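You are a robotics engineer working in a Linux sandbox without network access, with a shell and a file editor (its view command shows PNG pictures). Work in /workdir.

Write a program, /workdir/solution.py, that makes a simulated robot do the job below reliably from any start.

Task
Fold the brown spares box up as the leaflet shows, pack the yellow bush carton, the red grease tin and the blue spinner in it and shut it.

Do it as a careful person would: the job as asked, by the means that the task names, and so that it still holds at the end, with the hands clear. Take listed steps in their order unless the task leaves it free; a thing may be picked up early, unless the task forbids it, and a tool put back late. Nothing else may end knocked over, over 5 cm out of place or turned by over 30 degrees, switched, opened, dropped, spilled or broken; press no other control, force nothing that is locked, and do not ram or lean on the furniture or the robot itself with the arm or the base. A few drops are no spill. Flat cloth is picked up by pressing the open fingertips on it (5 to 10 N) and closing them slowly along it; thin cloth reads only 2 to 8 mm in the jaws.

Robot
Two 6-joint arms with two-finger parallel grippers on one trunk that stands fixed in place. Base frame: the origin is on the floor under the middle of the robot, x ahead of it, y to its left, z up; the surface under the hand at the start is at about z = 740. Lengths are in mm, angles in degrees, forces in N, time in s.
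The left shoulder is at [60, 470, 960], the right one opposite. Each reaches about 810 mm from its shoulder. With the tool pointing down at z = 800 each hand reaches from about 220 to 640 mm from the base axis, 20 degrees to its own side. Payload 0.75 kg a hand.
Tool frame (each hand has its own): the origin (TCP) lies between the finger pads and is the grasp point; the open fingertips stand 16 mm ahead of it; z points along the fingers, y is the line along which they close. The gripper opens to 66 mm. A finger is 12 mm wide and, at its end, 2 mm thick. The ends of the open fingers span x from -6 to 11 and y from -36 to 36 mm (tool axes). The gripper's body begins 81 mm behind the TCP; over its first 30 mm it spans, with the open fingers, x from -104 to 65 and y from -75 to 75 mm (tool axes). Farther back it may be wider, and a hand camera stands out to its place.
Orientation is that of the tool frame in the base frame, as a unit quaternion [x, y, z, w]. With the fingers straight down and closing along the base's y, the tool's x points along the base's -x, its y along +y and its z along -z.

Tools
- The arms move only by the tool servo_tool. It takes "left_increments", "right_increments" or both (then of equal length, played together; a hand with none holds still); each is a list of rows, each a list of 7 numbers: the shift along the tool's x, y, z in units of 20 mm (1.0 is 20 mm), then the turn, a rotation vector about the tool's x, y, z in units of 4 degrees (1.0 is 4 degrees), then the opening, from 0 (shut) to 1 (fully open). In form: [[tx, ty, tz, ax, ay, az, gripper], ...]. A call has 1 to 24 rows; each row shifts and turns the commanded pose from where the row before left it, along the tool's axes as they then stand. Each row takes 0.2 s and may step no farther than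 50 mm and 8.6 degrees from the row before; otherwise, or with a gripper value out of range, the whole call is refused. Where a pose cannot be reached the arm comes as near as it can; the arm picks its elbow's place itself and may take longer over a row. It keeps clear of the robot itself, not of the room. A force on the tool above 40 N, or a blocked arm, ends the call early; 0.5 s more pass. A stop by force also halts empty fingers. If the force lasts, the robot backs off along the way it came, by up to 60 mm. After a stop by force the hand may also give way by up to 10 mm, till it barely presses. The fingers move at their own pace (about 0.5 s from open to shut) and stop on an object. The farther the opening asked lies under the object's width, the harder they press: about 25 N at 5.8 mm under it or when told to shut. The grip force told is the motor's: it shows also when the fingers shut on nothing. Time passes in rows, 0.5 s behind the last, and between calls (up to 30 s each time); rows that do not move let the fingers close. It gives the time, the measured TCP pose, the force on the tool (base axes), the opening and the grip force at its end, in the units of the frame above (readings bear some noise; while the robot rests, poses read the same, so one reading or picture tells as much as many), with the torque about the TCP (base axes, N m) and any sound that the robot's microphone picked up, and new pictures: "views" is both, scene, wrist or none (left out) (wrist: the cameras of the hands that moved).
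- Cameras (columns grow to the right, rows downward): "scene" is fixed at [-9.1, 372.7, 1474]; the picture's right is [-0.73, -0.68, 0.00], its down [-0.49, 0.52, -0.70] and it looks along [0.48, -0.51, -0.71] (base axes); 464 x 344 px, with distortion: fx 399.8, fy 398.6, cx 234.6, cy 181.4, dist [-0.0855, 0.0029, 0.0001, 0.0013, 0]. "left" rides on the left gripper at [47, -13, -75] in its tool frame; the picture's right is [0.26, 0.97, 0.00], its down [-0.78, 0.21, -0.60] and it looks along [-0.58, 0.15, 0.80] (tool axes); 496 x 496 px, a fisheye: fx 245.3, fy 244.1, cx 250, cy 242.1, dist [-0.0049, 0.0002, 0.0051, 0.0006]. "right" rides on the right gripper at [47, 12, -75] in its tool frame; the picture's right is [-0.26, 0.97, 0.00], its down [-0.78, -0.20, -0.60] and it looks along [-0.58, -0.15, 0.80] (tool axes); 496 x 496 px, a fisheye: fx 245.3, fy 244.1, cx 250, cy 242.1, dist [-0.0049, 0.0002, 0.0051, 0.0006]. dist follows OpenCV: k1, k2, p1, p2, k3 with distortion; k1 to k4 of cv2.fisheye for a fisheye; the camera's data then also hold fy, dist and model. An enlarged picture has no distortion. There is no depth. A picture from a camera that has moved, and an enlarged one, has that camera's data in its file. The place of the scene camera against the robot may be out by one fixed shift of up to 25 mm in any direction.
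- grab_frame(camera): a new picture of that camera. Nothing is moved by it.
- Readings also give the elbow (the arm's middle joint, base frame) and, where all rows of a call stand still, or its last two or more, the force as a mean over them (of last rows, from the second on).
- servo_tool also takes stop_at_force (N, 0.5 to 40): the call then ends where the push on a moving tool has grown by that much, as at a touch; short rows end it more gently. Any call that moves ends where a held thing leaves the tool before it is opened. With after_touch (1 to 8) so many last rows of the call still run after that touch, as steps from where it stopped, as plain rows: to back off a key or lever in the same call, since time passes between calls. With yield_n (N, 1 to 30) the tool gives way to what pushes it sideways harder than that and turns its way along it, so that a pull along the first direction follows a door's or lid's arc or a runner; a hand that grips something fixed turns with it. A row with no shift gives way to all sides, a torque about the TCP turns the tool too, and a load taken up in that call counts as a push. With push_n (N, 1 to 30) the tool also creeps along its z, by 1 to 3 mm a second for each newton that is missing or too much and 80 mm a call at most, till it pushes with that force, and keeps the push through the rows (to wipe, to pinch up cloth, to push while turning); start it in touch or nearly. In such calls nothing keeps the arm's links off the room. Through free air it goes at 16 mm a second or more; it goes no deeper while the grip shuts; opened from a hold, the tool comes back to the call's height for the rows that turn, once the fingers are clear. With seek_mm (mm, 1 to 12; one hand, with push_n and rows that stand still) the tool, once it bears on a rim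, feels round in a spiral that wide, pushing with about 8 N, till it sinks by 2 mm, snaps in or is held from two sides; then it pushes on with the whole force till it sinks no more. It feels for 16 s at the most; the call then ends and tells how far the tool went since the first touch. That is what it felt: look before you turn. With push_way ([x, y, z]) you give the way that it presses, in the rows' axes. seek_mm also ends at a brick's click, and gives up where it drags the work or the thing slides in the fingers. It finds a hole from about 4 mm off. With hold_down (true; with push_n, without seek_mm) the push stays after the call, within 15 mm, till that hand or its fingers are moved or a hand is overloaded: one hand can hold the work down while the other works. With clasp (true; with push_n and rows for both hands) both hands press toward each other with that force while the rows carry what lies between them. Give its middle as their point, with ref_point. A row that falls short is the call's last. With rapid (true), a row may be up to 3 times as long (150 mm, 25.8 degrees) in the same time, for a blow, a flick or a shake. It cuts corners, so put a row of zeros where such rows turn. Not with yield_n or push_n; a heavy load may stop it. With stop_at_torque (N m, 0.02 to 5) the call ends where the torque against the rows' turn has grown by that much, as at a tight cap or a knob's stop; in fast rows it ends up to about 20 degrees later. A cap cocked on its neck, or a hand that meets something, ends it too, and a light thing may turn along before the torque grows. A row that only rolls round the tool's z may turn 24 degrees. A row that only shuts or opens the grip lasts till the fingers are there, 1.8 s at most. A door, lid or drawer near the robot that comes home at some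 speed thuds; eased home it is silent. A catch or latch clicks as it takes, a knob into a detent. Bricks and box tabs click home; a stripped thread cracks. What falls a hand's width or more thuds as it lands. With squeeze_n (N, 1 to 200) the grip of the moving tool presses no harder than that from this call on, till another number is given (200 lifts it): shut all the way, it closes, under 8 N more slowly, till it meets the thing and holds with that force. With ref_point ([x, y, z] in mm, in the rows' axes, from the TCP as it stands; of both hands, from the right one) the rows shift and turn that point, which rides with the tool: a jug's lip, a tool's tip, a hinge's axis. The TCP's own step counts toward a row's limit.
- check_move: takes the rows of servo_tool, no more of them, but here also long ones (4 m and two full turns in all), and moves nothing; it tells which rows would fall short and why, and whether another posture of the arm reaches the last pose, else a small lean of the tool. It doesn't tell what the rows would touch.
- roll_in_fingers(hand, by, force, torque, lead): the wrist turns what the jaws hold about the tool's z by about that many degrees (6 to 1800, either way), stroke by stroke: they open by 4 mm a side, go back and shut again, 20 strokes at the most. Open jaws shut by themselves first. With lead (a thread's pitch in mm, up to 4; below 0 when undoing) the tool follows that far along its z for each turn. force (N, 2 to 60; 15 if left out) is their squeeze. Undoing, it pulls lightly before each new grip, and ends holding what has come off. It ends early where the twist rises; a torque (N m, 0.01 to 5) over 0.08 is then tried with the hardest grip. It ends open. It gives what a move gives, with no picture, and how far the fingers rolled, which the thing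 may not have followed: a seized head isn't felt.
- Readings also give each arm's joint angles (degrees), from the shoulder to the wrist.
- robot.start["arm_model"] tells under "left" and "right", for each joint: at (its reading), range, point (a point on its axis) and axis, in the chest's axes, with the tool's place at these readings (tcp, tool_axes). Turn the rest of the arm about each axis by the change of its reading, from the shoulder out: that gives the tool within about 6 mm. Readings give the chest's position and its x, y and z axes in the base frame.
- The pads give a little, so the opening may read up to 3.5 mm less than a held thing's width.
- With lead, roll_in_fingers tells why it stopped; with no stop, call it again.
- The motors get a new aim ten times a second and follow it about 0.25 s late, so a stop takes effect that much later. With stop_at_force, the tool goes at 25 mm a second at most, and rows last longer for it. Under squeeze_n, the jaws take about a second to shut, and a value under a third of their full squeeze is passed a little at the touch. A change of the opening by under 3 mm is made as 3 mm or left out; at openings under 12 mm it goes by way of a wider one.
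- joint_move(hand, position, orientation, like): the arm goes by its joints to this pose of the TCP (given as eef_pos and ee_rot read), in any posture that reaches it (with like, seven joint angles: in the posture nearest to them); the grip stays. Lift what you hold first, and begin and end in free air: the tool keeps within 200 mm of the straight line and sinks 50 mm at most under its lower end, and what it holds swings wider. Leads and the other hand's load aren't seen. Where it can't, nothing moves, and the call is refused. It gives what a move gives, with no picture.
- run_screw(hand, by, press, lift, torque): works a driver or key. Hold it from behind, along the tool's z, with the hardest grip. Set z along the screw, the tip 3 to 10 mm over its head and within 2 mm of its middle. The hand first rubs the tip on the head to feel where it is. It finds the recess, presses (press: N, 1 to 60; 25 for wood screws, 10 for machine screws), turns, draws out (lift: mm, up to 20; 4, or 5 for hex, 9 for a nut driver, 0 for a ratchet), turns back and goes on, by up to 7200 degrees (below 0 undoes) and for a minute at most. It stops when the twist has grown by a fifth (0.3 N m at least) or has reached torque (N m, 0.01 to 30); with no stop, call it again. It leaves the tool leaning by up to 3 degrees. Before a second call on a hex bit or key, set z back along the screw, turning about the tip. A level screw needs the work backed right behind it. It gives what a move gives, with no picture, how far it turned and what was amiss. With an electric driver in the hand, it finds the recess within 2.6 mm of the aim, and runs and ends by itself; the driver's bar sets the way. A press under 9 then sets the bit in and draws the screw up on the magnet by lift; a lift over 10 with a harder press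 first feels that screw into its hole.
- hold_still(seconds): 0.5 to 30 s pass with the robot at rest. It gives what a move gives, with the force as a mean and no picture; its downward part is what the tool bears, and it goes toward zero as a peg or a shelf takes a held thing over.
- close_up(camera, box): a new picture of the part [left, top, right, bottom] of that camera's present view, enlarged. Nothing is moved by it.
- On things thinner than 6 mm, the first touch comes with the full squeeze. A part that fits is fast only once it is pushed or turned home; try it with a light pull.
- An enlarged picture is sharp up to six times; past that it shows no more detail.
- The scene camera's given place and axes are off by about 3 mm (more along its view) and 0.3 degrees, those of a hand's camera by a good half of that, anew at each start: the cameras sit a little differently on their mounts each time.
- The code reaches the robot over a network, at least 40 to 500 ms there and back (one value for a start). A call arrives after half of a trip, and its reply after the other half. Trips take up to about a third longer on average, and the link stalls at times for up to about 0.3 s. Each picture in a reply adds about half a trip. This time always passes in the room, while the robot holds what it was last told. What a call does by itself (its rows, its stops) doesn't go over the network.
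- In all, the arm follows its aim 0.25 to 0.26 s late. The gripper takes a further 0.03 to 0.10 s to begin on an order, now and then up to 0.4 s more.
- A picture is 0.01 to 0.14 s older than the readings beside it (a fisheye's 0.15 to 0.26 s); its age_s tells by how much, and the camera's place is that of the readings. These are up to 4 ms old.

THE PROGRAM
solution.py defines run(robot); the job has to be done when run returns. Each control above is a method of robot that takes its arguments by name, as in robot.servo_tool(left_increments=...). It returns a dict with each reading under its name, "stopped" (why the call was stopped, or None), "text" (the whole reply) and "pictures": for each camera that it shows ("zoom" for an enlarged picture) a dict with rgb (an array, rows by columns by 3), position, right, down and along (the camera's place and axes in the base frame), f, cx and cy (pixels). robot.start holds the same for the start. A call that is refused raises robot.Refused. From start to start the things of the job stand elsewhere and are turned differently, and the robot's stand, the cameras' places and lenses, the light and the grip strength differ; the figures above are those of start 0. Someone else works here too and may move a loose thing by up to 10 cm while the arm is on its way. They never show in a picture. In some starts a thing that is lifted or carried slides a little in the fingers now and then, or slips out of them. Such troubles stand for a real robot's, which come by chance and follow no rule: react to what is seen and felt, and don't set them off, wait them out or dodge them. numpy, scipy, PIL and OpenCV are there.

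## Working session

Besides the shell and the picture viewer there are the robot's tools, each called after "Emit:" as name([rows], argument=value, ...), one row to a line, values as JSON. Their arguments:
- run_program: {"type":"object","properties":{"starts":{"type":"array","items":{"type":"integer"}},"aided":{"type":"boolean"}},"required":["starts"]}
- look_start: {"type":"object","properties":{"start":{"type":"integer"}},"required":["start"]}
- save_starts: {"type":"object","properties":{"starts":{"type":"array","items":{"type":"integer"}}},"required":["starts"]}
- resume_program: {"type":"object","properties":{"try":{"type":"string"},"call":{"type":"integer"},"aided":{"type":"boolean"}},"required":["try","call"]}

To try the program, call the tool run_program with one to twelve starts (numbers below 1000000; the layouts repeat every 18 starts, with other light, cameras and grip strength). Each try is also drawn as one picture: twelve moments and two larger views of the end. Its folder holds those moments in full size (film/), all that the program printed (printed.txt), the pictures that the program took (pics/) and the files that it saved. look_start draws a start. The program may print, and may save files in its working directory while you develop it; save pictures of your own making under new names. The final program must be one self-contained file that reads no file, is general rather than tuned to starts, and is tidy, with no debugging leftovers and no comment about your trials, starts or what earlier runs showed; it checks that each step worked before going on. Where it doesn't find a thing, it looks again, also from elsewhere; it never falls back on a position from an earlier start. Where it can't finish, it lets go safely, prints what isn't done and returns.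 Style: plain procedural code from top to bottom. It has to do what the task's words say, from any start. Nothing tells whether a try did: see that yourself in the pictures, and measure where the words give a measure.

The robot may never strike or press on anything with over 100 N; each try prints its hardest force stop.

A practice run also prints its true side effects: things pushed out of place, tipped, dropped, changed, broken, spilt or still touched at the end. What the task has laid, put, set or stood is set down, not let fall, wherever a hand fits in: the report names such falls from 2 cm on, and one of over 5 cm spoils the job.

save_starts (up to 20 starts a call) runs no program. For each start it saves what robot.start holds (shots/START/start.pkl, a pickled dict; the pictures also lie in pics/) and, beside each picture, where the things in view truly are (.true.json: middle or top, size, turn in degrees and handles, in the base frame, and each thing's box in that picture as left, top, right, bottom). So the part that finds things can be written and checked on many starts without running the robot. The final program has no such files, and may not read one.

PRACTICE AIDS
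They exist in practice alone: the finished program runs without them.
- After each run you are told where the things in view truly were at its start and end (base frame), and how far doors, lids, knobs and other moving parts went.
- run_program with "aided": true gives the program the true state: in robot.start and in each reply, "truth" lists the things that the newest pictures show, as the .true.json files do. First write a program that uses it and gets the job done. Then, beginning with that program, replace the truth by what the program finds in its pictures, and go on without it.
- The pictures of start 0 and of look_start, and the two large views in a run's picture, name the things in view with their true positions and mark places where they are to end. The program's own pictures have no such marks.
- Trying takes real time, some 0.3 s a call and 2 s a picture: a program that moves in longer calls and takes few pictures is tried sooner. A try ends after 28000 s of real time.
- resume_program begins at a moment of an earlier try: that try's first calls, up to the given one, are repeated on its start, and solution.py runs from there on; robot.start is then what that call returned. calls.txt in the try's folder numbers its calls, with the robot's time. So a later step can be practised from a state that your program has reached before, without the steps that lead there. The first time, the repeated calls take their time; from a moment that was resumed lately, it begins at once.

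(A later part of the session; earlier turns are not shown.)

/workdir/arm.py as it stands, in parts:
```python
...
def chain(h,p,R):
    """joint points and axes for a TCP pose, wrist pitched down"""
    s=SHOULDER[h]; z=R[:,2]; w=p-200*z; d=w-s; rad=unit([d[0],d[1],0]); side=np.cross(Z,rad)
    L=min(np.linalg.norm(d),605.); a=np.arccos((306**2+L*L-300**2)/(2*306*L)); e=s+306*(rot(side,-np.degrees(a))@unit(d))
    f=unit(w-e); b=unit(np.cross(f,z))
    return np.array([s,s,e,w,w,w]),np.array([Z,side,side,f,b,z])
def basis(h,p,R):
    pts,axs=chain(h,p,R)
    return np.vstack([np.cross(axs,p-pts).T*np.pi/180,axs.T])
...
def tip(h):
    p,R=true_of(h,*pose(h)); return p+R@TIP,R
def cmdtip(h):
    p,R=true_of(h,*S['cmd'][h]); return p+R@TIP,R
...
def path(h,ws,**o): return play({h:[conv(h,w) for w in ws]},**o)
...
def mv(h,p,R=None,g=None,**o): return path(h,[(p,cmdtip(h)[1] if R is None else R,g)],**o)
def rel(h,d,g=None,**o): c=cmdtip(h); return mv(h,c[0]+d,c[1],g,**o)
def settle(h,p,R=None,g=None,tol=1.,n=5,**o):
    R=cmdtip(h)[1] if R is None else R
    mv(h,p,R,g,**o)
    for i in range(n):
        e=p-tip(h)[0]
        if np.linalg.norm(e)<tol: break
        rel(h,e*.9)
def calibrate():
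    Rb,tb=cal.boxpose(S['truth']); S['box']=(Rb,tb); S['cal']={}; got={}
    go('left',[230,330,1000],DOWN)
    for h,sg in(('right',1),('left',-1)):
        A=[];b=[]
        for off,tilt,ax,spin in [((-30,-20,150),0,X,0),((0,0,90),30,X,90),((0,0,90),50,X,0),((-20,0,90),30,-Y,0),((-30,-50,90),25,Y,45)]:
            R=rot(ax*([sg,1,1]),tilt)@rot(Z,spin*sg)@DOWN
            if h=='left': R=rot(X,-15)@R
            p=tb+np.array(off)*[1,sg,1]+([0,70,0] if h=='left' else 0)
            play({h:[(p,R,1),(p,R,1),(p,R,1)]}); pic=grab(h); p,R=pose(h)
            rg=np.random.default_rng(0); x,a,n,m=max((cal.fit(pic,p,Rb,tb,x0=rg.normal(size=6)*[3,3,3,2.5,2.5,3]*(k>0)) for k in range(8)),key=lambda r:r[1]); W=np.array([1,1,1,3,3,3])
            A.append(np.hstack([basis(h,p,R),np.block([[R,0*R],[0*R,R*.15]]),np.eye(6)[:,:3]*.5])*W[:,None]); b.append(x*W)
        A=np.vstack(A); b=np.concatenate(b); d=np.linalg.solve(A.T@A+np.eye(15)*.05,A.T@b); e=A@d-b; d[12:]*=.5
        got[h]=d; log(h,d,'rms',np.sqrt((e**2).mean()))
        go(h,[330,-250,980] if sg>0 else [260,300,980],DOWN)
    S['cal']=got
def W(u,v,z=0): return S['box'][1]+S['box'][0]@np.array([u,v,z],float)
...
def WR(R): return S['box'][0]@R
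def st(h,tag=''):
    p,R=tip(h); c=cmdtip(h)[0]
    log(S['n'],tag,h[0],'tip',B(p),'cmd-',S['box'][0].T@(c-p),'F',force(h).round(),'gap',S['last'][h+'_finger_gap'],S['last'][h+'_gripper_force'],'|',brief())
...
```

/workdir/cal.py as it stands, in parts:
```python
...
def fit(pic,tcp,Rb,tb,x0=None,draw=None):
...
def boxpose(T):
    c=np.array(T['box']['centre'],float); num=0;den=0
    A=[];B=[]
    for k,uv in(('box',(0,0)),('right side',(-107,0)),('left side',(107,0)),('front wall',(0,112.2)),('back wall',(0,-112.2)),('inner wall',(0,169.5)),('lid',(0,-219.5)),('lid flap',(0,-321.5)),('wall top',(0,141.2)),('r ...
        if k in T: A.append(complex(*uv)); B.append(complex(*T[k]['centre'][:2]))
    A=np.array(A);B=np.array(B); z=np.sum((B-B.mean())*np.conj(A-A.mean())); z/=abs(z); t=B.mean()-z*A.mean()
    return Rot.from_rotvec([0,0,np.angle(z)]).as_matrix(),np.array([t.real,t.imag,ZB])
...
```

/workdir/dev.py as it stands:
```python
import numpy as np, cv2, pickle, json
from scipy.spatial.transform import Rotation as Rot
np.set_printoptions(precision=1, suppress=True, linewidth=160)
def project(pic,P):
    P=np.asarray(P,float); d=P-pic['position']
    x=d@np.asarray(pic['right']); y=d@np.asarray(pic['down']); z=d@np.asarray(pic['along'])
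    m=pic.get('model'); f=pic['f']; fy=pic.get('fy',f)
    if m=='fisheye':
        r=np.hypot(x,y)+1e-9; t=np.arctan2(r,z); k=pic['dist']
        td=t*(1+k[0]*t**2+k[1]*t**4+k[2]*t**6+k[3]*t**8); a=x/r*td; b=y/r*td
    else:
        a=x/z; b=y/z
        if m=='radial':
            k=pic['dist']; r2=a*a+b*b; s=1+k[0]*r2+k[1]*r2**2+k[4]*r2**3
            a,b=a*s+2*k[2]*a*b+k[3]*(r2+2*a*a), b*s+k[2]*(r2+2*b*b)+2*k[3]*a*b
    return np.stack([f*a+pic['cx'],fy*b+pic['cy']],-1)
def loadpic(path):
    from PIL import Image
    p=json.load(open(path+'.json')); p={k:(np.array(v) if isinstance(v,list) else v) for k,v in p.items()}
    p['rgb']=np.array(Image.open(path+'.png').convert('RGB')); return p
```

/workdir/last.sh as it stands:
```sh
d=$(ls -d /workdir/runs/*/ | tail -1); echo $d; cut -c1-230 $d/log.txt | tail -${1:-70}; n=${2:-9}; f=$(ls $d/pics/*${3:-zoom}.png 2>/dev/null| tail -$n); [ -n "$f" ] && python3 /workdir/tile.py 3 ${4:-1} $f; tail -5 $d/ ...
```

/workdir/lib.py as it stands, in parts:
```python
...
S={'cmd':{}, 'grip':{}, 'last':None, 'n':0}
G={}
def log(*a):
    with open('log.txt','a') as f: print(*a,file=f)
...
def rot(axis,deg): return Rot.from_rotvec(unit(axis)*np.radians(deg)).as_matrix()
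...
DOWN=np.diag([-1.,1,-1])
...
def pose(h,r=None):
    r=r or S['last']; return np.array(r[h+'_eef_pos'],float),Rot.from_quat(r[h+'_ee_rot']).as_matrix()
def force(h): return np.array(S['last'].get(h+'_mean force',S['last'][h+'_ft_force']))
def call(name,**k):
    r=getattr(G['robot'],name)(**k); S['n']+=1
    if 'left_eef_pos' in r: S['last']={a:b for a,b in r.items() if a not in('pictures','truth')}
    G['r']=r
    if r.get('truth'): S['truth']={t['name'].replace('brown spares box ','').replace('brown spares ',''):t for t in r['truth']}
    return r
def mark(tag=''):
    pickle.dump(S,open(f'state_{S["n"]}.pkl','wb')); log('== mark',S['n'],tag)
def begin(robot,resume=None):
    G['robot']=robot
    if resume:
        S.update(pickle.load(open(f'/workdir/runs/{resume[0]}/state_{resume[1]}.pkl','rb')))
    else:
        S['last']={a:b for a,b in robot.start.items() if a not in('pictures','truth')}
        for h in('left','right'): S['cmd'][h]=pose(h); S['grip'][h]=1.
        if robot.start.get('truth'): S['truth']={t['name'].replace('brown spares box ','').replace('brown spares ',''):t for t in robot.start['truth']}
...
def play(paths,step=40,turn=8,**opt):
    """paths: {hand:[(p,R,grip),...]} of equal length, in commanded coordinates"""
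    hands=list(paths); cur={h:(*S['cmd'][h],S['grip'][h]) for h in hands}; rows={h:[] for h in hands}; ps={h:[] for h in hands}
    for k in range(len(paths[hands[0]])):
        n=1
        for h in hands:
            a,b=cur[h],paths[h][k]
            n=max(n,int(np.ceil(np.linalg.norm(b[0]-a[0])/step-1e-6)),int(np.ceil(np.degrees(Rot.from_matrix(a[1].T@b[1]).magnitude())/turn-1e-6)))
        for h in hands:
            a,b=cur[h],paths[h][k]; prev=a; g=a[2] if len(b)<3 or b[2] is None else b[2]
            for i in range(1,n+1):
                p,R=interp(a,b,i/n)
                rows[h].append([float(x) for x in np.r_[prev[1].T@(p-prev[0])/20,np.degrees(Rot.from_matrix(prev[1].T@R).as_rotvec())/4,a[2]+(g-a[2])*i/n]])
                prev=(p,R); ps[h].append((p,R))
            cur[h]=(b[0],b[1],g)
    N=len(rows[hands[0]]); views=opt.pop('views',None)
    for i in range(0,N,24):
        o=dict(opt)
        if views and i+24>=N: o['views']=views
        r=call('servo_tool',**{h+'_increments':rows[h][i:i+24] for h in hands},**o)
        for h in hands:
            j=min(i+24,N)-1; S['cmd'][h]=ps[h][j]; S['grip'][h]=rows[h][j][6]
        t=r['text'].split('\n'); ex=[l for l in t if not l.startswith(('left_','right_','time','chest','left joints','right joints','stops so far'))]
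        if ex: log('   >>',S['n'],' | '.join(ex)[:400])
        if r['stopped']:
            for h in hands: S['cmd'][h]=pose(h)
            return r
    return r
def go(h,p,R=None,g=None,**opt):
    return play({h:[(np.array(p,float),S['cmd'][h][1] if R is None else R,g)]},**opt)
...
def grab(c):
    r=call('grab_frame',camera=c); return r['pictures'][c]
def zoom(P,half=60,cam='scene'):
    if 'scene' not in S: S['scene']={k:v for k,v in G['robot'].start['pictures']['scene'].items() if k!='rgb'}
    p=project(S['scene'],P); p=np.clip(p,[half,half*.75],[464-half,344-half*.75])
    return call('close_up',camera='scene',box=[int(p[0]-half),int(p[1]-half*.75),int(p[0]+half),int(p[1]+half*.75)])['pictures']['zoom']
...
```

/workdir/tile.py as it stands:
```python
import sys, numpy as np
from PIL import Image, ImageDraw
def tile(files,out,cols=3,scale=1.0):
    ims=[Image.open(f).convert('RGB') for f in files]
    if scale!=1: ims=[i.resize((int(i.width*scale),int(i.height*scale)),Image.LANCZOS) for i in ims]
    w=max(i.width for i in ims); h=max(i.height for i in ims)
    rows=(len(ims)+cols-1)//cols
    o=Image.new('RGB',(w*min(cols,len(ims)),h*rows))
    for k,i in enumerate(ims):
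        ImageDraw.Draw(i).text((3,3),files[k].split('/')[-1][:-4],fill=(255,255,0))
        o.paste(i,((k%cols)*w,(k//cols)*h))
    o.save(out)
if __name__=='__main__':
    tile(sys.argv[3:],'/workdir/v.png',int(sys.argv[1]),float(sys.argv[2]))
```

View /workdir/v.png

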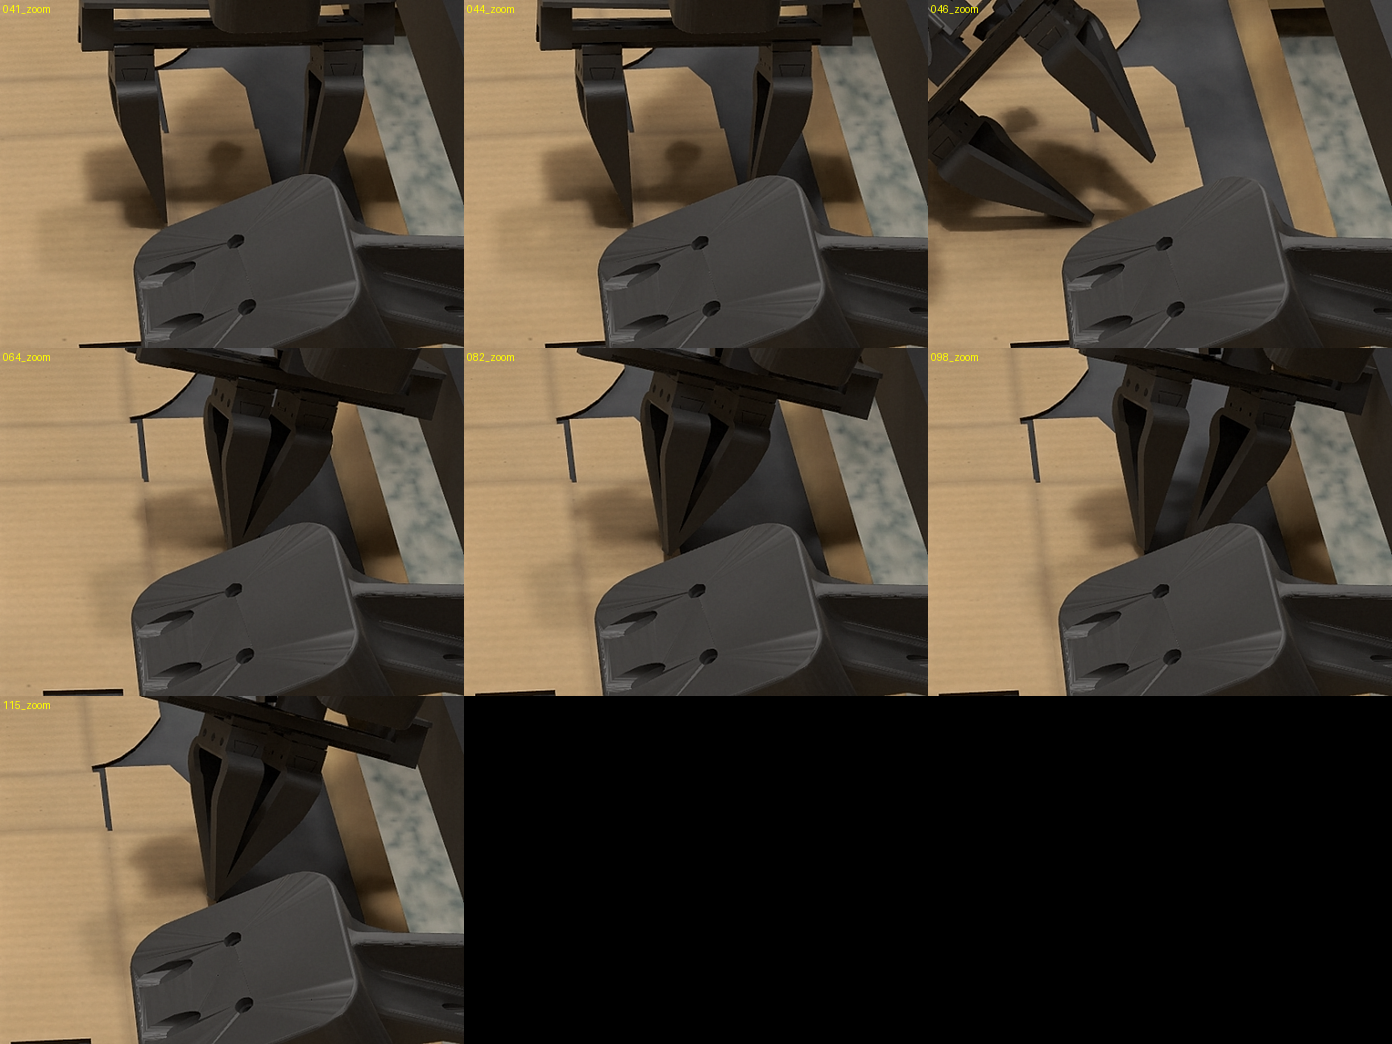

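```bash
cd /workdir; cat > t1.py <<'E'
from arm import *
import glob
S.update(pickle.load(open('runs/006_start17/state_23.pkl','rb')))
Rb,tb=S['box']
for f in sorted(glob.glob('runs/006_start17/pics/0[0-2]*_right.png'))[1:6]:
    pic=loadpic=__import__('dev').loadpic(f[:-4]); 
    tcp=pic['position']+88*pic['along']
    print(f,cal.fit(pic,tcp,Rb,tb))
for n in (23,33,37,41,55):
    s=pickle.load(open(f'runs/006_start17/state_{n}.pkl','rb')); print(n,s['last']['right_joint angles'],s['last']['left_joint angles'])
E
python3 t1.py; python3 tile.py 3 .8 $(ls runs/006_start17/pics/*right.png | head -6)
```

```text
runs/006_start17/pics/003_right.png (array([-1.7, -3.9,  4.5,  1.5,  3.1, -5.4]), np.int64(321), np.int64(325), np.float64(0.18287743879848092))
runs/006_start17/pics/006_right.png (array([ 5.3, -2.4,  7.1,  2.5,  4.4, -4.8]), np.int64(183), np.int64(185), np.float64(0.10731259510293806))
runs/006_start17/pics/008_right.png (array([ 9.4, -4.3, 10.1,  3.3,  4.1, -4.4]), np.int64(187), np.int64(189), np.float64(0.11657049648826096))
runs/006_start17/pics/011_right.png (array([18. , -8.2,  0.7,  1.3,  4.8, -0.5]), np.int64(43), np.int64(83), np.float64(0.9847525645596852))
runs/006_start17/pics/013_right.png (array([ 1.2, -0.4,  7.6,  0.5,  3. , -5.2]), np.int64(216), np.int64(229), np.float64(0.17744839913184793))
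23 [39.1, 0.3, 0.0, 105.5, 0.4, 74.5, 38.7] [40.3, -16.0, 0.0, 122.4, 0.4, 73.2, 39.8]
33 [47.4, 23.1, 0.0, 127.9, 51.6, 17.2, -98.7] [40.1, -16.3, 0.0, 122.6, 0.3, 73.5, 39.8]
37 [31.4, 46.7, 0.0, 91.8, 41.3, 78.7, -79.1] [40.1, -16.4, 0.0, 122.7, 0.3, 73.5, 39.8]
41 [32.3, 39.3, 0.0, 94.9, 41.5, 83.3, -74.3] [40.0, -16.4, 0.0, 122.6, 0.4, 73.6, 39.8]
55 [54.5, 19.7, 0.0, 134.1, -49.8, -2.3, 2.4] [39.9, -16.4, 0.0, 122.6, 0.4, 73.6, 39.8]
```

View /workdir/v.png

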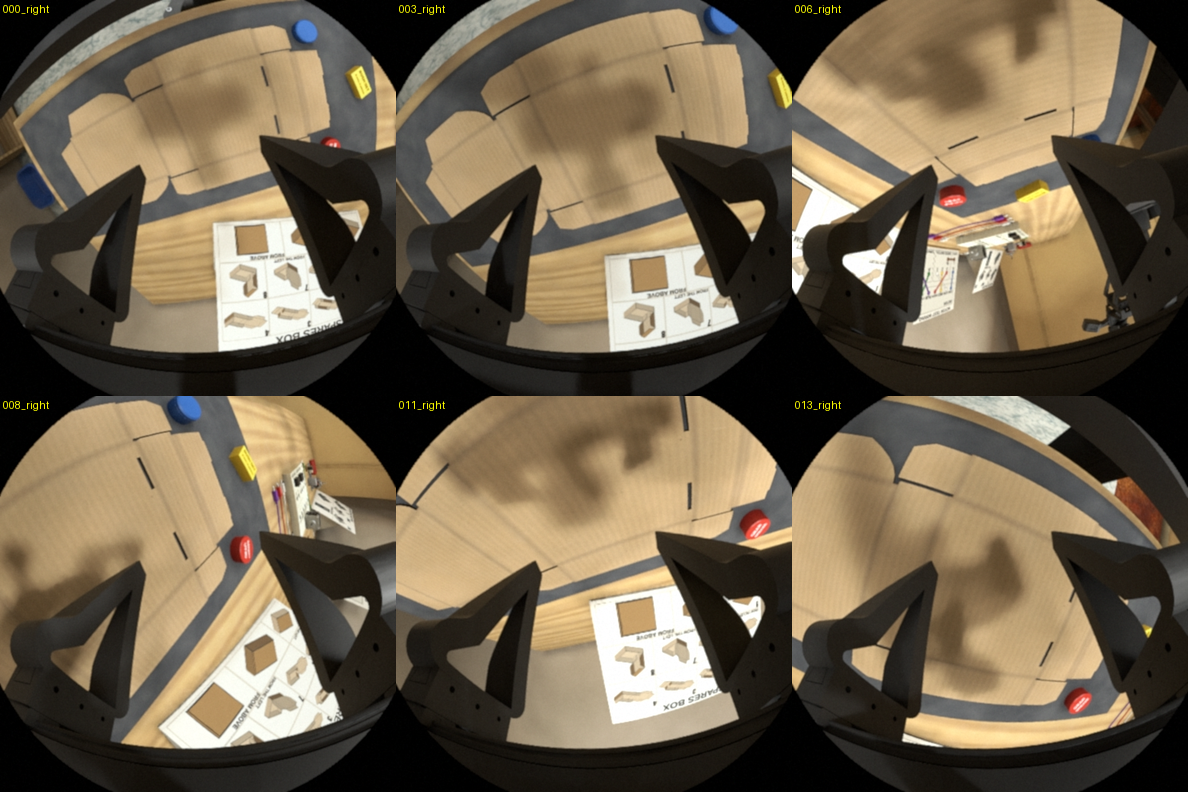

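```bash
cd /workdir; python3 - <<'E'
s=open('arm.py').read()
a=s.index("def calibrate():"); b=s.index("def W(")
s=s[:a]+'''def joints(h,p,R):
    pts,axs=chain(h,p,R); s,e,w=pts[0],pts[2],pts[3]; side,f,b,z=axs[2:]
    sg=lambda a,c,n: np.degrees(np.arctan2(np.cross(a,c)@n,a@c))
    return np.array([np.linalg.norm(w-s),sg(side,b,f),sg(f,z,b),sg(b,R[:,1],z)])
def calibrate():
    Rb,tb=cal.boxpose(S['truth']); S['box']=(Rb,tb); S['cal']={}; got={}
    go('left',[230,330,1000],DOWN)
    for h,sg in(('right',1),('left',-1)):
        A=[];b=[]; d=None
        for off,tilt,ax,spin in [((-30,-20,170),0,X,0),((0,0,120),30,X,90),((0,0,110),50,X,0),((-40,0,130),30,-Y,45),((-30,-50,110),25,Y,45)]:
            R=rot(ax*([sg,1,1]),tilt)@rot(Z,spin*sg)@DOWN
            if h=='left': R=rot(X,-15)@R
            p=tb+np.array(off)*[1,sg,1]+([0,70,0] if h=='left' else 0)
            play({h:[(p,R,1),(p,R,1),(p,R,1)]}); pic=grab(h); p,R=pose(h)
            M=np.hstack([basis(h,p,R),np.block([[R,0*R],[0*R,R*.15]]),np.eye(6)[:,:3]*.5]); x0=np.zeros(6) if d is None else M@d
            rg=np.random.default_rng(0); x,a,n,m=max((cal.fit(pic,p,Rb,tb,x0=x0+rg.normal(size=6)*[3,3,3,2.5,2.5,3]*(k>0)) for k in range(6)),key=lambda r:r[1]); W=np.array([1,1,1,3,3,3])
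            if a<.85*n: log('bad fit',a,n); continue
            A.append(M*W[:,None]); b.append(x*W)
            AA=np.vstack(A); bb=np.concatenate(b); d=np.linalg.solve(AA.T@AA+np.eye(15)*.05,AA.T@bb); e=AA@d-bb
        d[12:]*=.5
        got[h]=d; log(h,d,'rms',np.sqrt((e**2).mean()))
        go(h,[330,-250,980] if sg>0 else [200,300,1000],DOWN)
    S['cal']=got
'''+s[b:]
s+='''
def arc(h,piv,ax,degs,g=None,**o):
    c=cmdtip(h); off=c[0]-tip(h)[0]; t=tip(h)[0]
    return path(h,[(piv+rot(ax,a)@(t-piv)+off,rot(ax,a)@c[1],g) for a in degs],**o)
def wait(h,s,tag=''):
    call('hold_still',seconds=s); st(h,f'wait{s}'+tag)
'''
open('arm.py','w').write(s)
s=open('lib.py').read()
s=s.replace("        if r['stopped']:\n","        if G.get('strict',1) and (r['stopped'] and 'stop_at_force' not in o or 'out of reach' in r['text']): raise RuntimeError('fault')\n        if r['stopped']:\n")
open('lib.py','w').write(s)
E
cat > solution.py <<'E'
import sys; sys.path.insert(0,'/workdir')
from arm import *
def run(robot):
    begin(robot); calibrate(); mark('cal')
    h='right'; P=rot(X,-10)@rot(Z,90)@DOWN; R=WR(P)
    mv(h,W(-106,20,40),R,1); settle(h,W(-106,20,10),R); st(h); grab(h)
    for k in range(12):
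        rel(h,-2*Z); st(h,'down')
        if force(h)[2]>12: break
    zoom(W(-104,20,20),40); mark('pressed')
    rel(h,0*Z,.7,squeeze_n=5); st(h,'close')
    zoom(W(-104,20,20),40)
    arc(h,W(-75,20,1.5),WR(Y),range(5,41,5)); st(h,'rot'); zoom(W(-104,20,20),40); mark('up50')
    rel(h,8*Z); rel(h,0*Z,1); st(h,'open'); rel(h,[-10,0,50],1); st(h,'released'); wait(h,2); wait(h,10); mark('rel50')
    for top in (90,110,130,145):
        a0=S['truth']['right side']['now']; a=max(a0,65)
        def at(a,r): 
            Q=rot(Y,a-90); return W(*(np.array([-81.5,20,0])+Q@[0,0,r])),WR(Q@P)
        mv(h,*at(a,80),1); settle(h,*at(a,25),1 if a0<60 else .6,tol=2); rel(h,0*Z,0,squeeze_n=10); st(h,'pinch')
        path(h,[(*at(b,25),0) for b in np.linspace(a,top,8)]); st(h,f'to{top}'); zoom(W(-104,20,20),40)
        path(h,[(*at(b,25),0) for b in np.linspace(top,top-25,3)]); rel(h,0*Z,.8); st(h,'open'); mv(h,*at(top-25,90)); st(h,'released'); wait(h,2); wait(h,10); mark(f'rel{top}')
    wait(h,30); wait(h,30)
E
```

```text
(no output)
```

Emit:
run_program(starts=[17], aided=true)

```text
start 17: the program crashed; ended at 187 s after 82 calls; force stops 0; side effects: none; picture: runs/007_start17/film.png
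truly, at the start (base frame, mm): brown spares box middle [395.0, -148.0, 749.0], turned -179.0 degrees; yellow bush carton middle [385.0, 131.0, 758.0], turned 24.0 degrees; brown spares box inside top [395.0, -149.0, 751.0], turned -179.0 degrees; red grease tin middle [509.0, 39.0, 758.0], turned 162.0 degrees; blue spinner middle [282.0, 26.0, 758.0], turned 111.0 degrees; black work board middle [396.0, -194.0, 744.0], turned -89.0 degrees; brown spares box back wall middle [397.0, -260.0, 749.0], turned to -0.0 degrees (shut 90.0, open 0.0); brown spares box right side middle [288.0, -149.0, 749.0], turned to -0.0 degrees (shut 90.0, open 0.0); brown spares box right back ear middle [290.0, -261.0, 749.0], turned to 0.0 degrees (shut 90.0, open 0.0); brown spares box left side middle [502.0, -146.0, 749.0], turned to -0.0 degrees (shut 90.0, open 0.0); brown spares box left back ear middle [504.0, -258.0, 749.0], turned to 0.0 degrees (shut 90.0, open 0.0); brown spares box front wall middle [393.0, -35.0, 749.0], turned to -0.0 degrees (shut 90.0, open 0.0); brown spares box right front ear middle [286.0, -37.0, 749.0], turned to -0.0 degrees (shut 90.0, open 0.0); brown spares box inner wall middle [393.0, 22.0, 749.0], turned to 0.0 degrees (shut 90.0, open 0.0); brown spares box lid middle [398.0, -367.0, 749.0], turned to 0.0 degrees (shut 90.0, open 0.0); brown spares box wall top middle [393.0, -7.0, 749.0], turned to -0.0 degrees (shut 90.0, open 0.0)
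truly, at the end (base frame, mm): brown spares box middle [394.0, -147.0, 749.0], turned -179.0 degrees; yellow bush carton middle [385.0, 131.0, 758.0], turned 24.0 degrees; brown spares box inside top [394.0, -149.0, 751.0], turned -179.0 degrees; red grease tin middle [509.0, 39.0, 758.0], turned 162.0 degrees; blue spinner middle [282.0, 26.0, 758.0], turned 111.0 degrees; brown spares box right side middle [287.0, -149.0, 750.0], turned to 1.1 degrees (shut 90.0, open 0.0); black work board middle [396.0, -194.0, 744.0], turned -89.0 degrees; brown spares box front wall middle [392.0, -35.0, 750.0], turned to 0.0 degrees (shut 90.0, open 0.0); brown spares box right front ear middle [285.0, -37.0, 750.0], turned to 0.0 degrees (shut 90.0, open 0.0); brown spares box wall top middle [392.0, -6.0, 750.0], turned to -0.0 degrees (shut 90.0, open 0.0); brown spares box back wall middle [396.0, -260.0, 750.0], turned to 0.0 degrees (shut 90.0, open 0.0); brown spares box inner wall middle [392.0, 22.0, 750.0], turned to -0.0 degrees (shut 90.0, open 0.0); brown spares box right back ear middle [289.0, -261.0, 750.0], turned to 0.0 degrees (shut 90.0, open 0.0); brown spares box left side middle [502.0, -146.0, 749.0], turned to -0.0 degrees (shut 90.0, open 0.0); brown spares box left front ear middle [499.0, -33.0, 749.0], turned to -0.0 degrees (shut 90.0, open 0.0); brown spares box left back ear middle [503.0, -257.0, 750.0], turned to 0.0 degrees (shut 90.0, open 0.0)
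truly, parts that move: brown spares box back wall turns from 90 (shut) to 0 (open) degrees: -0 at the start, -0 to -0 on the way, 0 at the end; brown spares box right side turns from 90 (shut) to 0 (open) degrees: -0 at the start, -0 to 1.1 on the way, 1.1 at the end; brown spares box right back ear turns from 90 (shut) to 0 (open) degrees: 0 at the start, 0 to 0 on the way, 0 at the end; brown spares box left side turns from 90 (shut) to 0 (open) degrees: -0 at the start, -0 to -0 on the way, -0 at the end; brown spares box left back ear turns from 90 (shut) to 0 (open) degrees: 0 at the start, 0 to 0 on the way, 0 at the end; brown spares box front wall turns from 90 (shut) to 0 (open) degrees: -0 at the start, -0 to -0 on the way, 0 at the end; brown spares box right front ear turns from 90 (shut) to 0 (open) degrees: -0 at the start, -0 to -0 on the way, 0 at the end; brown spares box inner wall turns from 90 (shut) to 0 (open) degrees: 0 at the start, 0 to 0 on the way, -0 at the end
Traceback (most recent call last):
  File "solution.py", line 20, in run
    path(h,[(*at(b,25),0) for b in np.linspace(a,top,8)]); st(h,f'to{top}'); zoom(W(-104,20,20),40)
    ~~~~^^^^^^^^^^^^^^^^^^^^^^^^^^^^^^^^^^^^^^^^^^^^^^^^^
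  File "/workdir/arm.py", line 29, in path
    def path(h,ws,**o): return play({h:[conv(h,w) for w in ws]},**o)
                               ~~~~^^^^^^^^^^^^^^^^^^^^^^^^^^^^^^^^^
  File "/workdir/lib.py", line 60, in play
    if G.get('strict',1) and (r['stopped'] and 'stop_at_force' not in o or 'out of reach' in r['text']): raise RuntimeError('fault')
                                                                                                         ^^^^^^^^^^^^^^^^^^^^^^^^^^^
RuntimeError: fault
```

```bash
cd /workdir; sh last.sh 70 6
```

```text
/workdir/runs/007_start17/
right [-1.1  0.3 -0.7  3.2  1.8  3.   0.  -0.8 -3.6 -1.9 -0.3  0.5  1.2 -2.1 -0.1] rms 0.353678394515997
left [ 0.  -0.4 -0.  -0.8  0.1 -0.   0.  -1.  -3.4  2.1  1.1 -0.   0.4  1.2 -0.1] rms 0.47302617408393055
== mark 23 cal
27  r tip [-106.2   19.4    9.8] cmd- [-3.5 -2.8 -5.7] F [ 1. -0.  3.] gap 65.9 0.1 | box[-0. -0.  0.] y1 t0 
29 down r tip [-106.3   19.6    7.8] cmd- [-3.4 -2.9 -5.7] F [-0. -0.  4.] gap 65.9 0.0 | box[-0. -0.  0.] y1 t0 
30 down r tip [-106.2   20.1    5.6] cmd- [-3.5 -3.5 -5.6] F [1. 2. 4.] gap 65.9 0.1 | box[-0. -0.  0.] y1 t0 
31 down r tip [-107.1   19.5    3. ] cmd- [-2.6 -2.9 -5. ] F [ 0. -1.  3.] gap 65.9 0.1 | box[-0. -0.  0.] y1 t0 
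32 down r tip [-107.2   19.2    1.1] cmd- [-2.5 -2.6 -5.1] F [-1. -0.  5.] gap 65.9 0.1 | box[-0. -0.  0.] y1 t0 
33 down r tip [-107.1   19.4    0.8] cmd- [-2.6 -2.8 -6.8] F [-1. -2. 10.] gap 65.9 0.0 | box[-0. -0.  0.] y1 t0 
34 down r tip [-106.9   19.5    0.7] cmd- [-2.8 -2.9 -8.7] F [-2. -5. 13.] gap 65.5 0.0 | box[-0. -0.  0.] y1 t0 
== mark 35 pressed
36 close r tip [-104.1   19.9    0.6] cmd- [-5.6 -3.3 -8.6] F [-2. -3. 12.] gap 58.1 7.1 | box[-0. -0.  0.] y1 t0 
38 rot r tip [-95.9  19.   17.1] cmd- [-7.5 -2.4 -6.1] F [-4. -7.  8.] gap 46.4 0.0 | box[-1. -0.  0.] y1 t0 sN=1
== mark 39 up50
41 open r tip [-105.    18.9   23.1] cmd- [ 1.5 -2.3 -4.2] F [-4. -3.  7.] gap 64.4 0.0 | box[-1.  1.  0.] y1 t0 sN=1
42 released r tip [-112.5   15.6   59.9] cmd- [-0.9  1.2  9. ] F [10. 10. -6.] gap 65.5 0.0 | box[-1.  1.  0.] y1 t0 sN=1
43 wait2 r tip [-113.1   15.1   60.9] cmd- [-0.4  1.7  8. ] F [ 9. 10. -6.] gap 65.5 0.0 | box[-1.  1.  0.] y1 t0 sN=1
44 wait10 r tip [-113.5   15.    62.5] cmd- [0.  1.8 6.4] F [ 7.  8. -5.] gap 65.5 0.1 | box[-1.  1.  0.] y1 t0 sN=1
== mark 44 rel50
48 pinch r tip [-90.2  22.2  21.5] cmd- [-2.  -1.1 -2.4] F [-2. -4.  3.] gap 0.0 0.1 | box[-1.  1.  0.] y1 t0 sN=1
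49 to90 r tip [-80.3  20.6  26.3] cmd- [-1.2 -0.6 -1.3] F [-5. -8.  2.] gap 0.0 0.0 | box[-1.  1.  0.] y1 t0 sN=1
52 open r tip [-90.4  18.3  17.5] cmd- [-1.6  1.7  5.2] F [ 3.  6. -6.] gap 52.6 0.1 | box[-1.  1.  0.] y1 t0 sN=1
53 released r tip [-116.8   19.8   78.7] cmd- [-2.8  0.2  2.9] F [ 3.  9. -5.] gap 52.6 0.0 | box[-1.  1.  0.] y1 t0 sN=1
54 wait2 r tip [-117.2   18.5   79.1] cmd- [-2.3  1.5  2.4] F [ 3.  9. -6.] gap 52.6 0.0 | box[-1.  1.  0.] y1 t0 sN=1
55 wait10 r tip [-117.3   18.4   80.2] cmd- [-2.2  1.6  1.4] F [ 2.  5. -4.] gap 52.6 0.0 | box[-1.  1.  0.] y1 t0 sN=1
== mark 55 rel90
59 pinch r tip [-91.   21.2  21.5] cmd- [-3.1  0.9 -3.7] F [-1. -4.  3.] gap 0.0 26.0 | box[-1.  1.  0.] y1 t0 sN=1
60 to110 r tip [-71.5  20.3  25.9] cmd- [-1.4 -0.3 -2.4] F [ -7. -10.   3.] gap 0.0 26.3 | box[-1.  1.  0.] y1 t0 sN=1
63 open r tip [-82.6  19.6  19.2] cmd- [-1.   0.4  5.7] F [ 4.  7. -6.] gap 53.0 0.0 | box[-1.  1.  0.] y1 t0 sN=1
64 released r tip [-88.5  16.2  81.2] cmd- [-0.9  3.8  8.5] F [-0.  1. -6.] gap 53.0 0.1 | box[-1.  1.  0.] y1 t0 sN=1
65 wait2 r tip [-88.7  16.7  82.1] cmd- [-0.7  3.3  7.6] F [ 2.  2. -6.] gap 53.0 0.0 | box[-1.  1.  0.] y1 t0 sN=1
66 wait10 r tip [-88.5  17.9  84.7] cmd- [-0.8  2.1  5. ] F [ 3.  4. -5.] gap 53.0 0.1 | box[-1.  1.  0.] y1 t0 sN=1
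== mark 66 rel110
70 pinch r tip [-90.   21.3  22.8] cmd- [-1.5 -0.3 -2.4] F [-2. -5.  3.] gap 0.0 0.0 | box[-1.  1.  0.] y1 t0 sN=1
71 to130 r tip [-64.7  22.1  20.9] cmd- [-0.8 -2.1 -1.7] F [-11. -11.   4.] gap 0.0 0.1 | box[-1.  1.  0.] y1 t0 sN=1
74 open r tip [-76.4  18.5  17.3] cmd- [1.4 1.5 6.9] F [ 5.  6. -5.] gap 52.6 0.1 | box[-1.  1.  0.] y1 t0 sN=1
75 released r tip [-61.   18.   75.2] cmd- [ 2.8  2.  11.7] F [ 2.  2. -6.] gap 52.6 0.1 | box[-1.  1.  0.] y1 t0 sN=1
76 wait2 r tip [-60.6  18.2  76.6] cmd- [ 2.4  1.8 10.3] F [ 1.  2. -6.] gap 52.6 0.1 | box[-1.  1.  0.] y1 t0 sN=1
77 wait10 r tip [-59.7  19.   79.4] cmd- [1.5 1.  7.6] F [ 2.  3. -5.] gap 52.6 0.1 | box[-1.  1.  0.] y1 t0 sN=1
== mark 77 rel130
81 pinch r tip [-90.9  21.5  22.8] cmd- [-2.1  0.4 -1.6] F [-2. -5.  3.] gap 0.0 26.0 | box[-1.  1.  0.] y1 t0 sN=1
   >> 82 right hand out of reach, approached as far as the arm can: row 15 (row 15: joint 2 at its end (1 is at the shoulder); short by 4.0 mm and 4.0 degrees)
                               ~~~~^^^^^^^^^^^^^^^^^^^^^^^^^^^^^^^^^
  File "/workdir/lib.py", line 60, in play
    if G.get('strict',1) and (r['stopped'] and 'stop_at_force' not in o or 'out of reach' in r['text']): raise RuntimeError('fault')
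                                                                                                         ^^^^^^^^^^^^^^^^^^^^^^^^^^^
RuntimeError: fault
```

View /workdir/v.png

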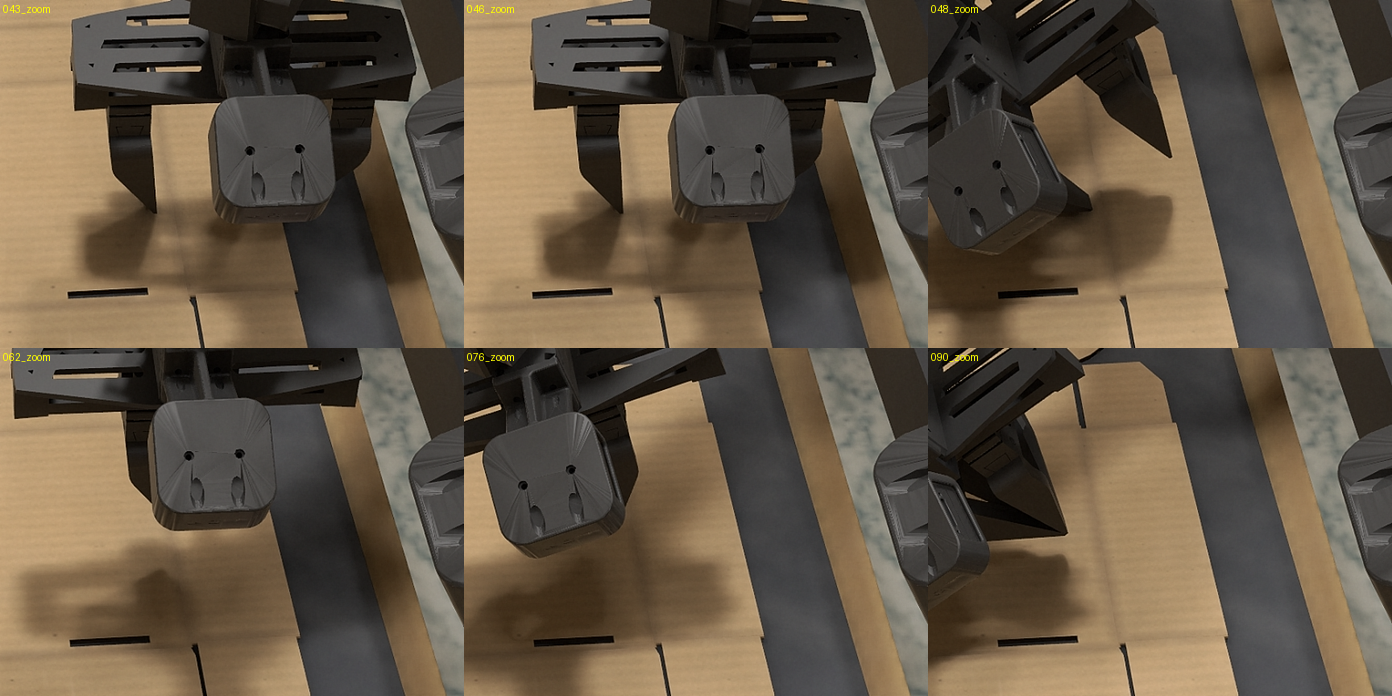

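```bash
cd /workdir; cat > solution.py <<'E'
import sys; sys.path.insert(0,'/workdir')
from arm import *
def run(robot):
    begin(robot,('007_start17',23))
    h='right'; P=rot(Z,90)@DOWN; R=WR(rot(Y,-3.5)@P)
    mv(h,W(-106,0,40),R,1); settle(h,W(-106,0,8),R); st(h); grab(h)
    for k in range(12):
        rel(h,-2*Z)
        if force(h)[2]>14: break
    st(h,'down'); mark('pressed')
    rel(h,0*Z,.7,squeeze_n=5); st(h,'close')
    arc(h,W(-77,0,1.5),WR(Y),range(5,46,5)); st(h,'rot'); zoom(W(-104,0,20),40); mark('up50')
    assert S['truth']['right side']['now']>20
    rel(h,6*Z); rel(h,0*Z,1); st(h,'open'); rel(h,[-10,0,50],1); st(h,'released'); wait(h,2); wait(h,10); mark('rel50')
    for top in (90,110,125,138):
        a0=S['truth']['right side']['now']; a=max(a0,65)
        def at(a,r): 
            Q=rot(Y,a-90); return W(*(np.array([-81.5,0,0])+Q@[0,0,r])),WR(Q@P)
        mv(h,*at(a,80),1); settle(h,*at(a,25),1 if a0<60 else .6,tol=2); rel(h,0*Z,0,squeeze_n=10); st(h,'pinch')
        path(h,[(*at(b,25),0) for b in np.linspace(a,top,8)]); st(h,f'to{top}'); zoom(W(-104,0,20),40)
        path(h,[(*at(b,25),0) for b in np.linspace(top,top-25,3)]); rel(h,0*Z,.8); st(h,'open'); mv(h,*at(top-25,90)); st(h,'released'); wait(h,10); mark(f'rel{top}')
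    wait(h,30); wait(h,30)
E
```

```text
(no output)
```

Emit:
resume_program(try="007_start17", call=23, aided=true)

```text
start 17: the program crashed; ended at 70 s after 17 calls; force stops 0; side effects: none; picture: runs/008_start17/film.png
truly, at the start (base frame, mm): brown spares box middle [395.0, -148.0, 749.0], turned -179.0 degrees; yellow bush carton middle [385.0, 131.0, 758.0], turned 24.0 degrees; brown spares box inside top [395.0, -149.0, 751.0], turned -179.0 degrees; red grease tin middle [509.0, 39.0, 758.0], turned 162.0 degrees; blue spinner middle [282.0, 26.0, 758.0], turned 111.0 degrees; black work board middle [396.0, -194.0, 744.0], turned -89.0 degrees; brown spares box back wall middle [397.0, -260.0, 749.0], turned to -0.0 degrees (shut 90.0, open 0.0); brown spares box right side middle [288.0, -149.0, 749.0], turned to -0.0 degrees (shut 90.0, open 0.0); brown spares box right back ear middle [290.0, -261.0, 749.0], turned to 0.0 degrees (shut 90.0, open 0.0); brown spares box left side middle [502.0, -146.0, 749.0], turned to -0.0 degrees (shut 90.0, open 0.0); brown spares box left back ear middle [504.0, -258.0, 749.0], turned to 0.0 degrees (shut 90.0, open 0.0); brown spares box front wall middle [393.0, -35.0, 749.0], turned to -0.0 degrees (shut 90.0, open 0.0); brown spares box right front ear middle [286.0, -37.0, 749.0], turned to -0.0 degrees (shut 90.0, open 0.0); brown spares box inner wall middle [393.0, 22.0, 749.0], turned to 0.0 degrees (shut 90.0, open 0.0); brown spares box lid middle [398.0, -367.0, 749.0], turned to 0.0 degrees (shut 90.0, open 0.0); brown spares box wall top middle [393.0, -7.0, 749.0], turned to -0.0 degrees (shut 90.0, open 0.0)
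truly, at the end (base frame, mm): brown spares box middle [396.0, -148.0, 749.0], turned -179.0 degrees; yellow bush carton middle [385.0, 132.0, 758.0], turned 24.0 degrees; brown spares box inside top [396.0, -149.0, 751.0], turned -179.0 degrees; red grease tin middle [510.0, 39.0, 758.0], turned 162.0 degrees; blue spinner middle [282.0, 26.0, 758.0], turned 111.0 degrees; brown spares box right side middle [289.0, -149.0, 749.0], turned to 0.0 degrees (shut 90.0, open 0.0); black work board middle [396.0, -194.0, 744.0], turned -89.0 degrees; brown spares box right front ear middle [287.0, -37.0, 749.0], turned to 0.0 degrees (shut 90.0, open 0.0); brown spares box right back ear middle [290.0, -261.0, 749.0], turned to 0.0 degrees (shut 90.0, open 0.0); brown spares box front wall middle [394.0, -35.0, 749.0], turned to 0.0 degrees (shut 90.0, open 0.0); brown spares box back wall middle [397.0, -260.0, 749.0], turned to -0.0 degrees (shut 90.0, open 0.0); brown spares box wall top middle [394.0, -7.0, 749.0], turned to -0.0 degrees (shut 90.0, open 0.0); brown spares box inner wall middle [393.0, 22.0, 749.0], turned to -0.0 degrees (shut 90.0, open 0.0); brown spares box left side middle [503.0, -146.0, 749.0], turned to -0.0 degrees (shut 90.0, open 0.0); brown spares box right lid wing middle [302.0, -372.0, 749.0], turned to 0.0 degrees (shut 90.0, open 0.0); brown spares box left front ear middle [501.0, -34.0, 749.0], turned to 0.0 degrees (shut 90.0, open 0.0)
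truly, parts that move: brown spares box back wall turns from 90 (shut) to 0 (open) degrees: -0 at the start, -0 to -0 on the way, -0 at the end; brown spares box right side turns from 90 (shut) to 0 (open) degrees: -0 at the start, -0 to -0 on the way, 0 at the end; brown spares box right back ear turns from 90 (shut) to 0 (open) degrees: 0 at the start, 0 to 0 on the way, 0 at the end; brown spares box left side turns from 90 (shut) to 0 (open) degrees: -0 at the start, -0 to -0 on the way, -0 at the end; brown spares box left back ear turns from 90 (shut) to 0 (open) degrees: 0 at the start, 0 to 0 on the way, 0 at the end; brown spares box front wall turns from 90 (shut) to 0 (open) degrees: -0 at the start, -0 to -0 on the way, 0 at the end; brown spares box right front ear turns from 90 (shut) to 0 (open) degrees: -0 at the start, -0 to -0 on the way, 0 at the end; brown spares box inner wall turns from 90 (shut) to 0 (open) degrees: 0 at the start, 0 to 0 on the way, -0 at the end
Traceback (most recent call last):
  File "solution.py", line 12, in run
    arc(h,W(-77,0,1.5),WR(Y),range(5,46,5)); st(h,'rot'); zoom(W(-104,0,20),40); mark('up50')
                                                          ~~~~^^^^^^^^^^^^^^^^^
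  File "/workdir/lib.py", line 73, in zoom
    if 'scene' not in S: S['scene']={k:v for k,v in G['robot'].start['pictures']['scene'].items() if k!='rgb'}
                                                    ~~~~~~~~~~~~~~~~~~~~~~~~~~~~^^^^^^^^^
KeyError: 'scene'
```

```bash
cd /workdir; sh last.sh 70 6
```

```text
/workdir/runs/008_start17/
30  r tip [-106.7   -0.6    6.7] cmd- [-3.  -2.3 -1.9] F [2. 1. 1.] gap 65.9 0.0 | box[-0. -0.  0.] y1 t0 
38 down r tip [-106.7   -0.8   -0.2] cmd- [-3.1 -2.  -9.1] F [-3. -4. 18.] gap 65.9 0.0 | box[-0. -0.  0.] y1 t0 
== mark 38 pressed
39 close r tip [-110.9   -0.2   -0.8] cmd- [ 1.2 -2.7 -8.4] F [-6. -6. 22.] gap 56.6 2.5 | box[-0. -0.  0.] y1 t0 
40 rot r tip [-99.5  -2.8  18.4] cmd- [-1.9 -0.  -3. ] F [-8. -7.  4.] gap 46.0 0.0 | box[ 1. -0.  0.] y1 t0 
                                                          ~~~~^^^^^^^^^^^^^^^^^
  File "/workdir/lib.py", line 73, in zoom
    if 'scene' not in S: S['scene']={k:v for k,v in G['robot'].start['pictures']['scene'].items() if k!='rgb'}
                                                    ~~~~~~~~~~~~~~~~~~~~~~~~~~~~^^^^^^^^^
KeyError: 'scene'
```

```bash
cd /workdir; python3 - <<'E'
s=open('lib.py').read()
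s=s.replace("    if 'scene' not in S: S['scene']={k:v for k,v in G['robot'].start['pictures']['scene'].items() if k!='rgb'}\n","    if 'scene' not in S: S['scene']={k:v for k,v in grab('scene').items() if k!='rgb'}\n")
s+='''
def wz(h,box=(130,110,370,290)): return call('close_up',camera=h,box=list(box))['pictures']['zoom']
'''
open('lib.py','w').write(s)
s=open('solution.py').read()
s=s.replace("rot(Y,-3.5)","rot(Y,-1.8)").replace("squeeze_n=5); st(h,'close')","squeeze_n=6); st(h,'close'); wz(h); log(S['box'][0].T@tip(h)[1]*57.3)").replace("arc(h,W(-77,0,1.5),WR(Y),range(5,46,5));","arc(h,W(-75,0,-2),WR(Y),range(5,46,5)); wz(h);")
open('solution.py','w').write(s)
E
```

```text
(no output)
```

Emit:
resume_program(try="007_start17", call=23, aided=true)

```text
start 17: the program crashed; ended at 68 s after 17 calls; force stops 0; side effects: spares box is still touched; picture: runs/009_start17/film.png
truly, at the start (base frame, mm): brown spares box middle [395.0, -148.0, 749.0], turned -179.0 degrees; yellow bush carton middle [385.0, 131.0, 758.0], turned 24.0 degrees; brown spares box inside top [395.0, -149.0, 751.0], turned -179.0 degrees; red grease tin middle [509.0, 39.0, 758.0], turned 162.0 degrees; blue spinner middle [282.0, 26.0, 758.0], turned 111.0 degrees; black work board middle [396.0, -194.0, 744.0], turned -89.0 degrees; brown spares box back wall middle [397.0, -260.0, 749.0], turned to -0.0 degrees (shut 90.0, open 0.0); brown spares box right side middle [288.0, -149.0, 749.0], turned to -0.0 degrees (shut 90.0, open 0.0); brown spares box right back ear middle [290.0, -261.0, 749.0], turned to 0.0 degrees (shut 90.0, open 0.0); brown spares box left side middle [502.0, -146.0, 749.0], turned to -0.0 degrees (shut 90.0, open 0.0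); brown spares box left back ear middle [504.0, -258.0, 749.0], turned to 0.0 degrees (shut 90.0, open 0.0); brown spares box front wall middle [393.0, -35.0, 749.0], turned to -0.0 degrees (shut 90.0, open 0.0); brown spares box right front ear middle [286.0, -37.0, 749.0], turned to -0.0 degrees (shut 90.0, open 0.0); brown spares box inner wall middle [393.0, 22.0, 749.0], turned to 0.0 degrees (shut 90.0, open 0.0); brown spares box lid middle [398.0, -367.0, 749.0], turned to 0.0 degrees (shut 90.0, open 0.0); brown spares box wall top middle [393.0, -7.0, 749.0], turned to -0.0 degrees (shut 90.0, open 0.0)
truly, at the end (base frame, mm): brown spares box middle [395.0, -148.0, 749.0], turned -179.0 degrees; yellow bush carton middle [385.0, 131.0, 758.0], turned 24.0 degrees; brown spares box inside top [395.0, -149.0, 751.0], turned -179.0 degrees; red grease tin middle [509.0, 39.0, 758.0], turned 162.0 degrees; blue spinner middle [282.0, 26.0, 758.0], turned 111.0 degrees; brown spares box right side middle [288.0, -149.0, 752.0], turned to 6.3 degrees (shut 90.0, open 0.0); black work board middle [396.0, -194.0, 744.0], turned -89.0 degrees; brown spares box right front ear middle [286.0, -37.0, 752.0], turned to 0.0 degrees (shut 90.0, open 0.0); brown spares box right back ear middle [289.0, -261.0, 752.0], turned to 0.0 degrees (shut 90.0, open 0.0); brown spares box front wall middle [393.0, -35.0, 749.0], turned to 0.0 degrees (shut 90.0, open 0.0); brown spares box back wall middle [396.0, -260.0, 749.0], turned to 0.0 degrees (shut 90.0, open 0.0); brown spares box wall top middle [393.0, -6.0, 749.0], turned to -0.0 degrees (shut 90.0, open 0.0); brown spares box inner wall middle [392.0, 22.0, 749.0], turned to -0.0 degrees (shut 90.0, open 0.0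); brown spares box left side middle [502.0, -146.0, 749.0], turned to -0.0 degrees (shut 90.0, open 0.0); brown spares box left front ear middle [500.0, -34.0, 749.0], turned to -0.0 degrees (shut 90.0, open 0.0); brown spares box left back ear middle [503.0, -258.0, 749.0], turned to 0.0 degrees (shut 90.0, open 0.0)
truly, parts that move: brown spares box back wall turns from 90 (shut) to 0 (open) degrees: -0 at the start, -0 to -0 on the way, 0 at the end; brown spares box right side turns from 90 (shut) to 0 (open) degrees: -0 at the start, -0 to 6.3 on the way, 6.3 at the end; brown spares box right back ear turns from 90 (shut) to 0 (open) degrees: 0 at the start, 0 to 0 on the way, 0 at the end; brown spares box left side turns from 90 (shut) to 0 (open) degrees: -0 at the start, -0 to -0 on the way, -0 at the end; brown spares box left back ear turns from 90 (shut) to 0 (open) degrees: 0 at the start, 0 to 0 on the way, 0 at the end; brown spares box front wall turns from 90 (shut) to 0 (open) degrees: -0 at the start, -0 to -0 on the way, 0 at the end; brown spares box right front ear turns from 90 (shut) to 0 (open) degrees: -0 at the start, -0 to -0 on the way, 0 at the end; brown spares box inner wall turns from 90 (shut) to 0 (open) degrees: 0 at the start, 0 to 0 on the way, -0 at the end
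Traceback (most recent call last):
  File "solution.py", line 13, in run
    assert S['truth']['right side']['now']>20
           ^^^^^^^^^^^^^^^^^^^^^^^^^^^^^^^^^^
AssertionError
```

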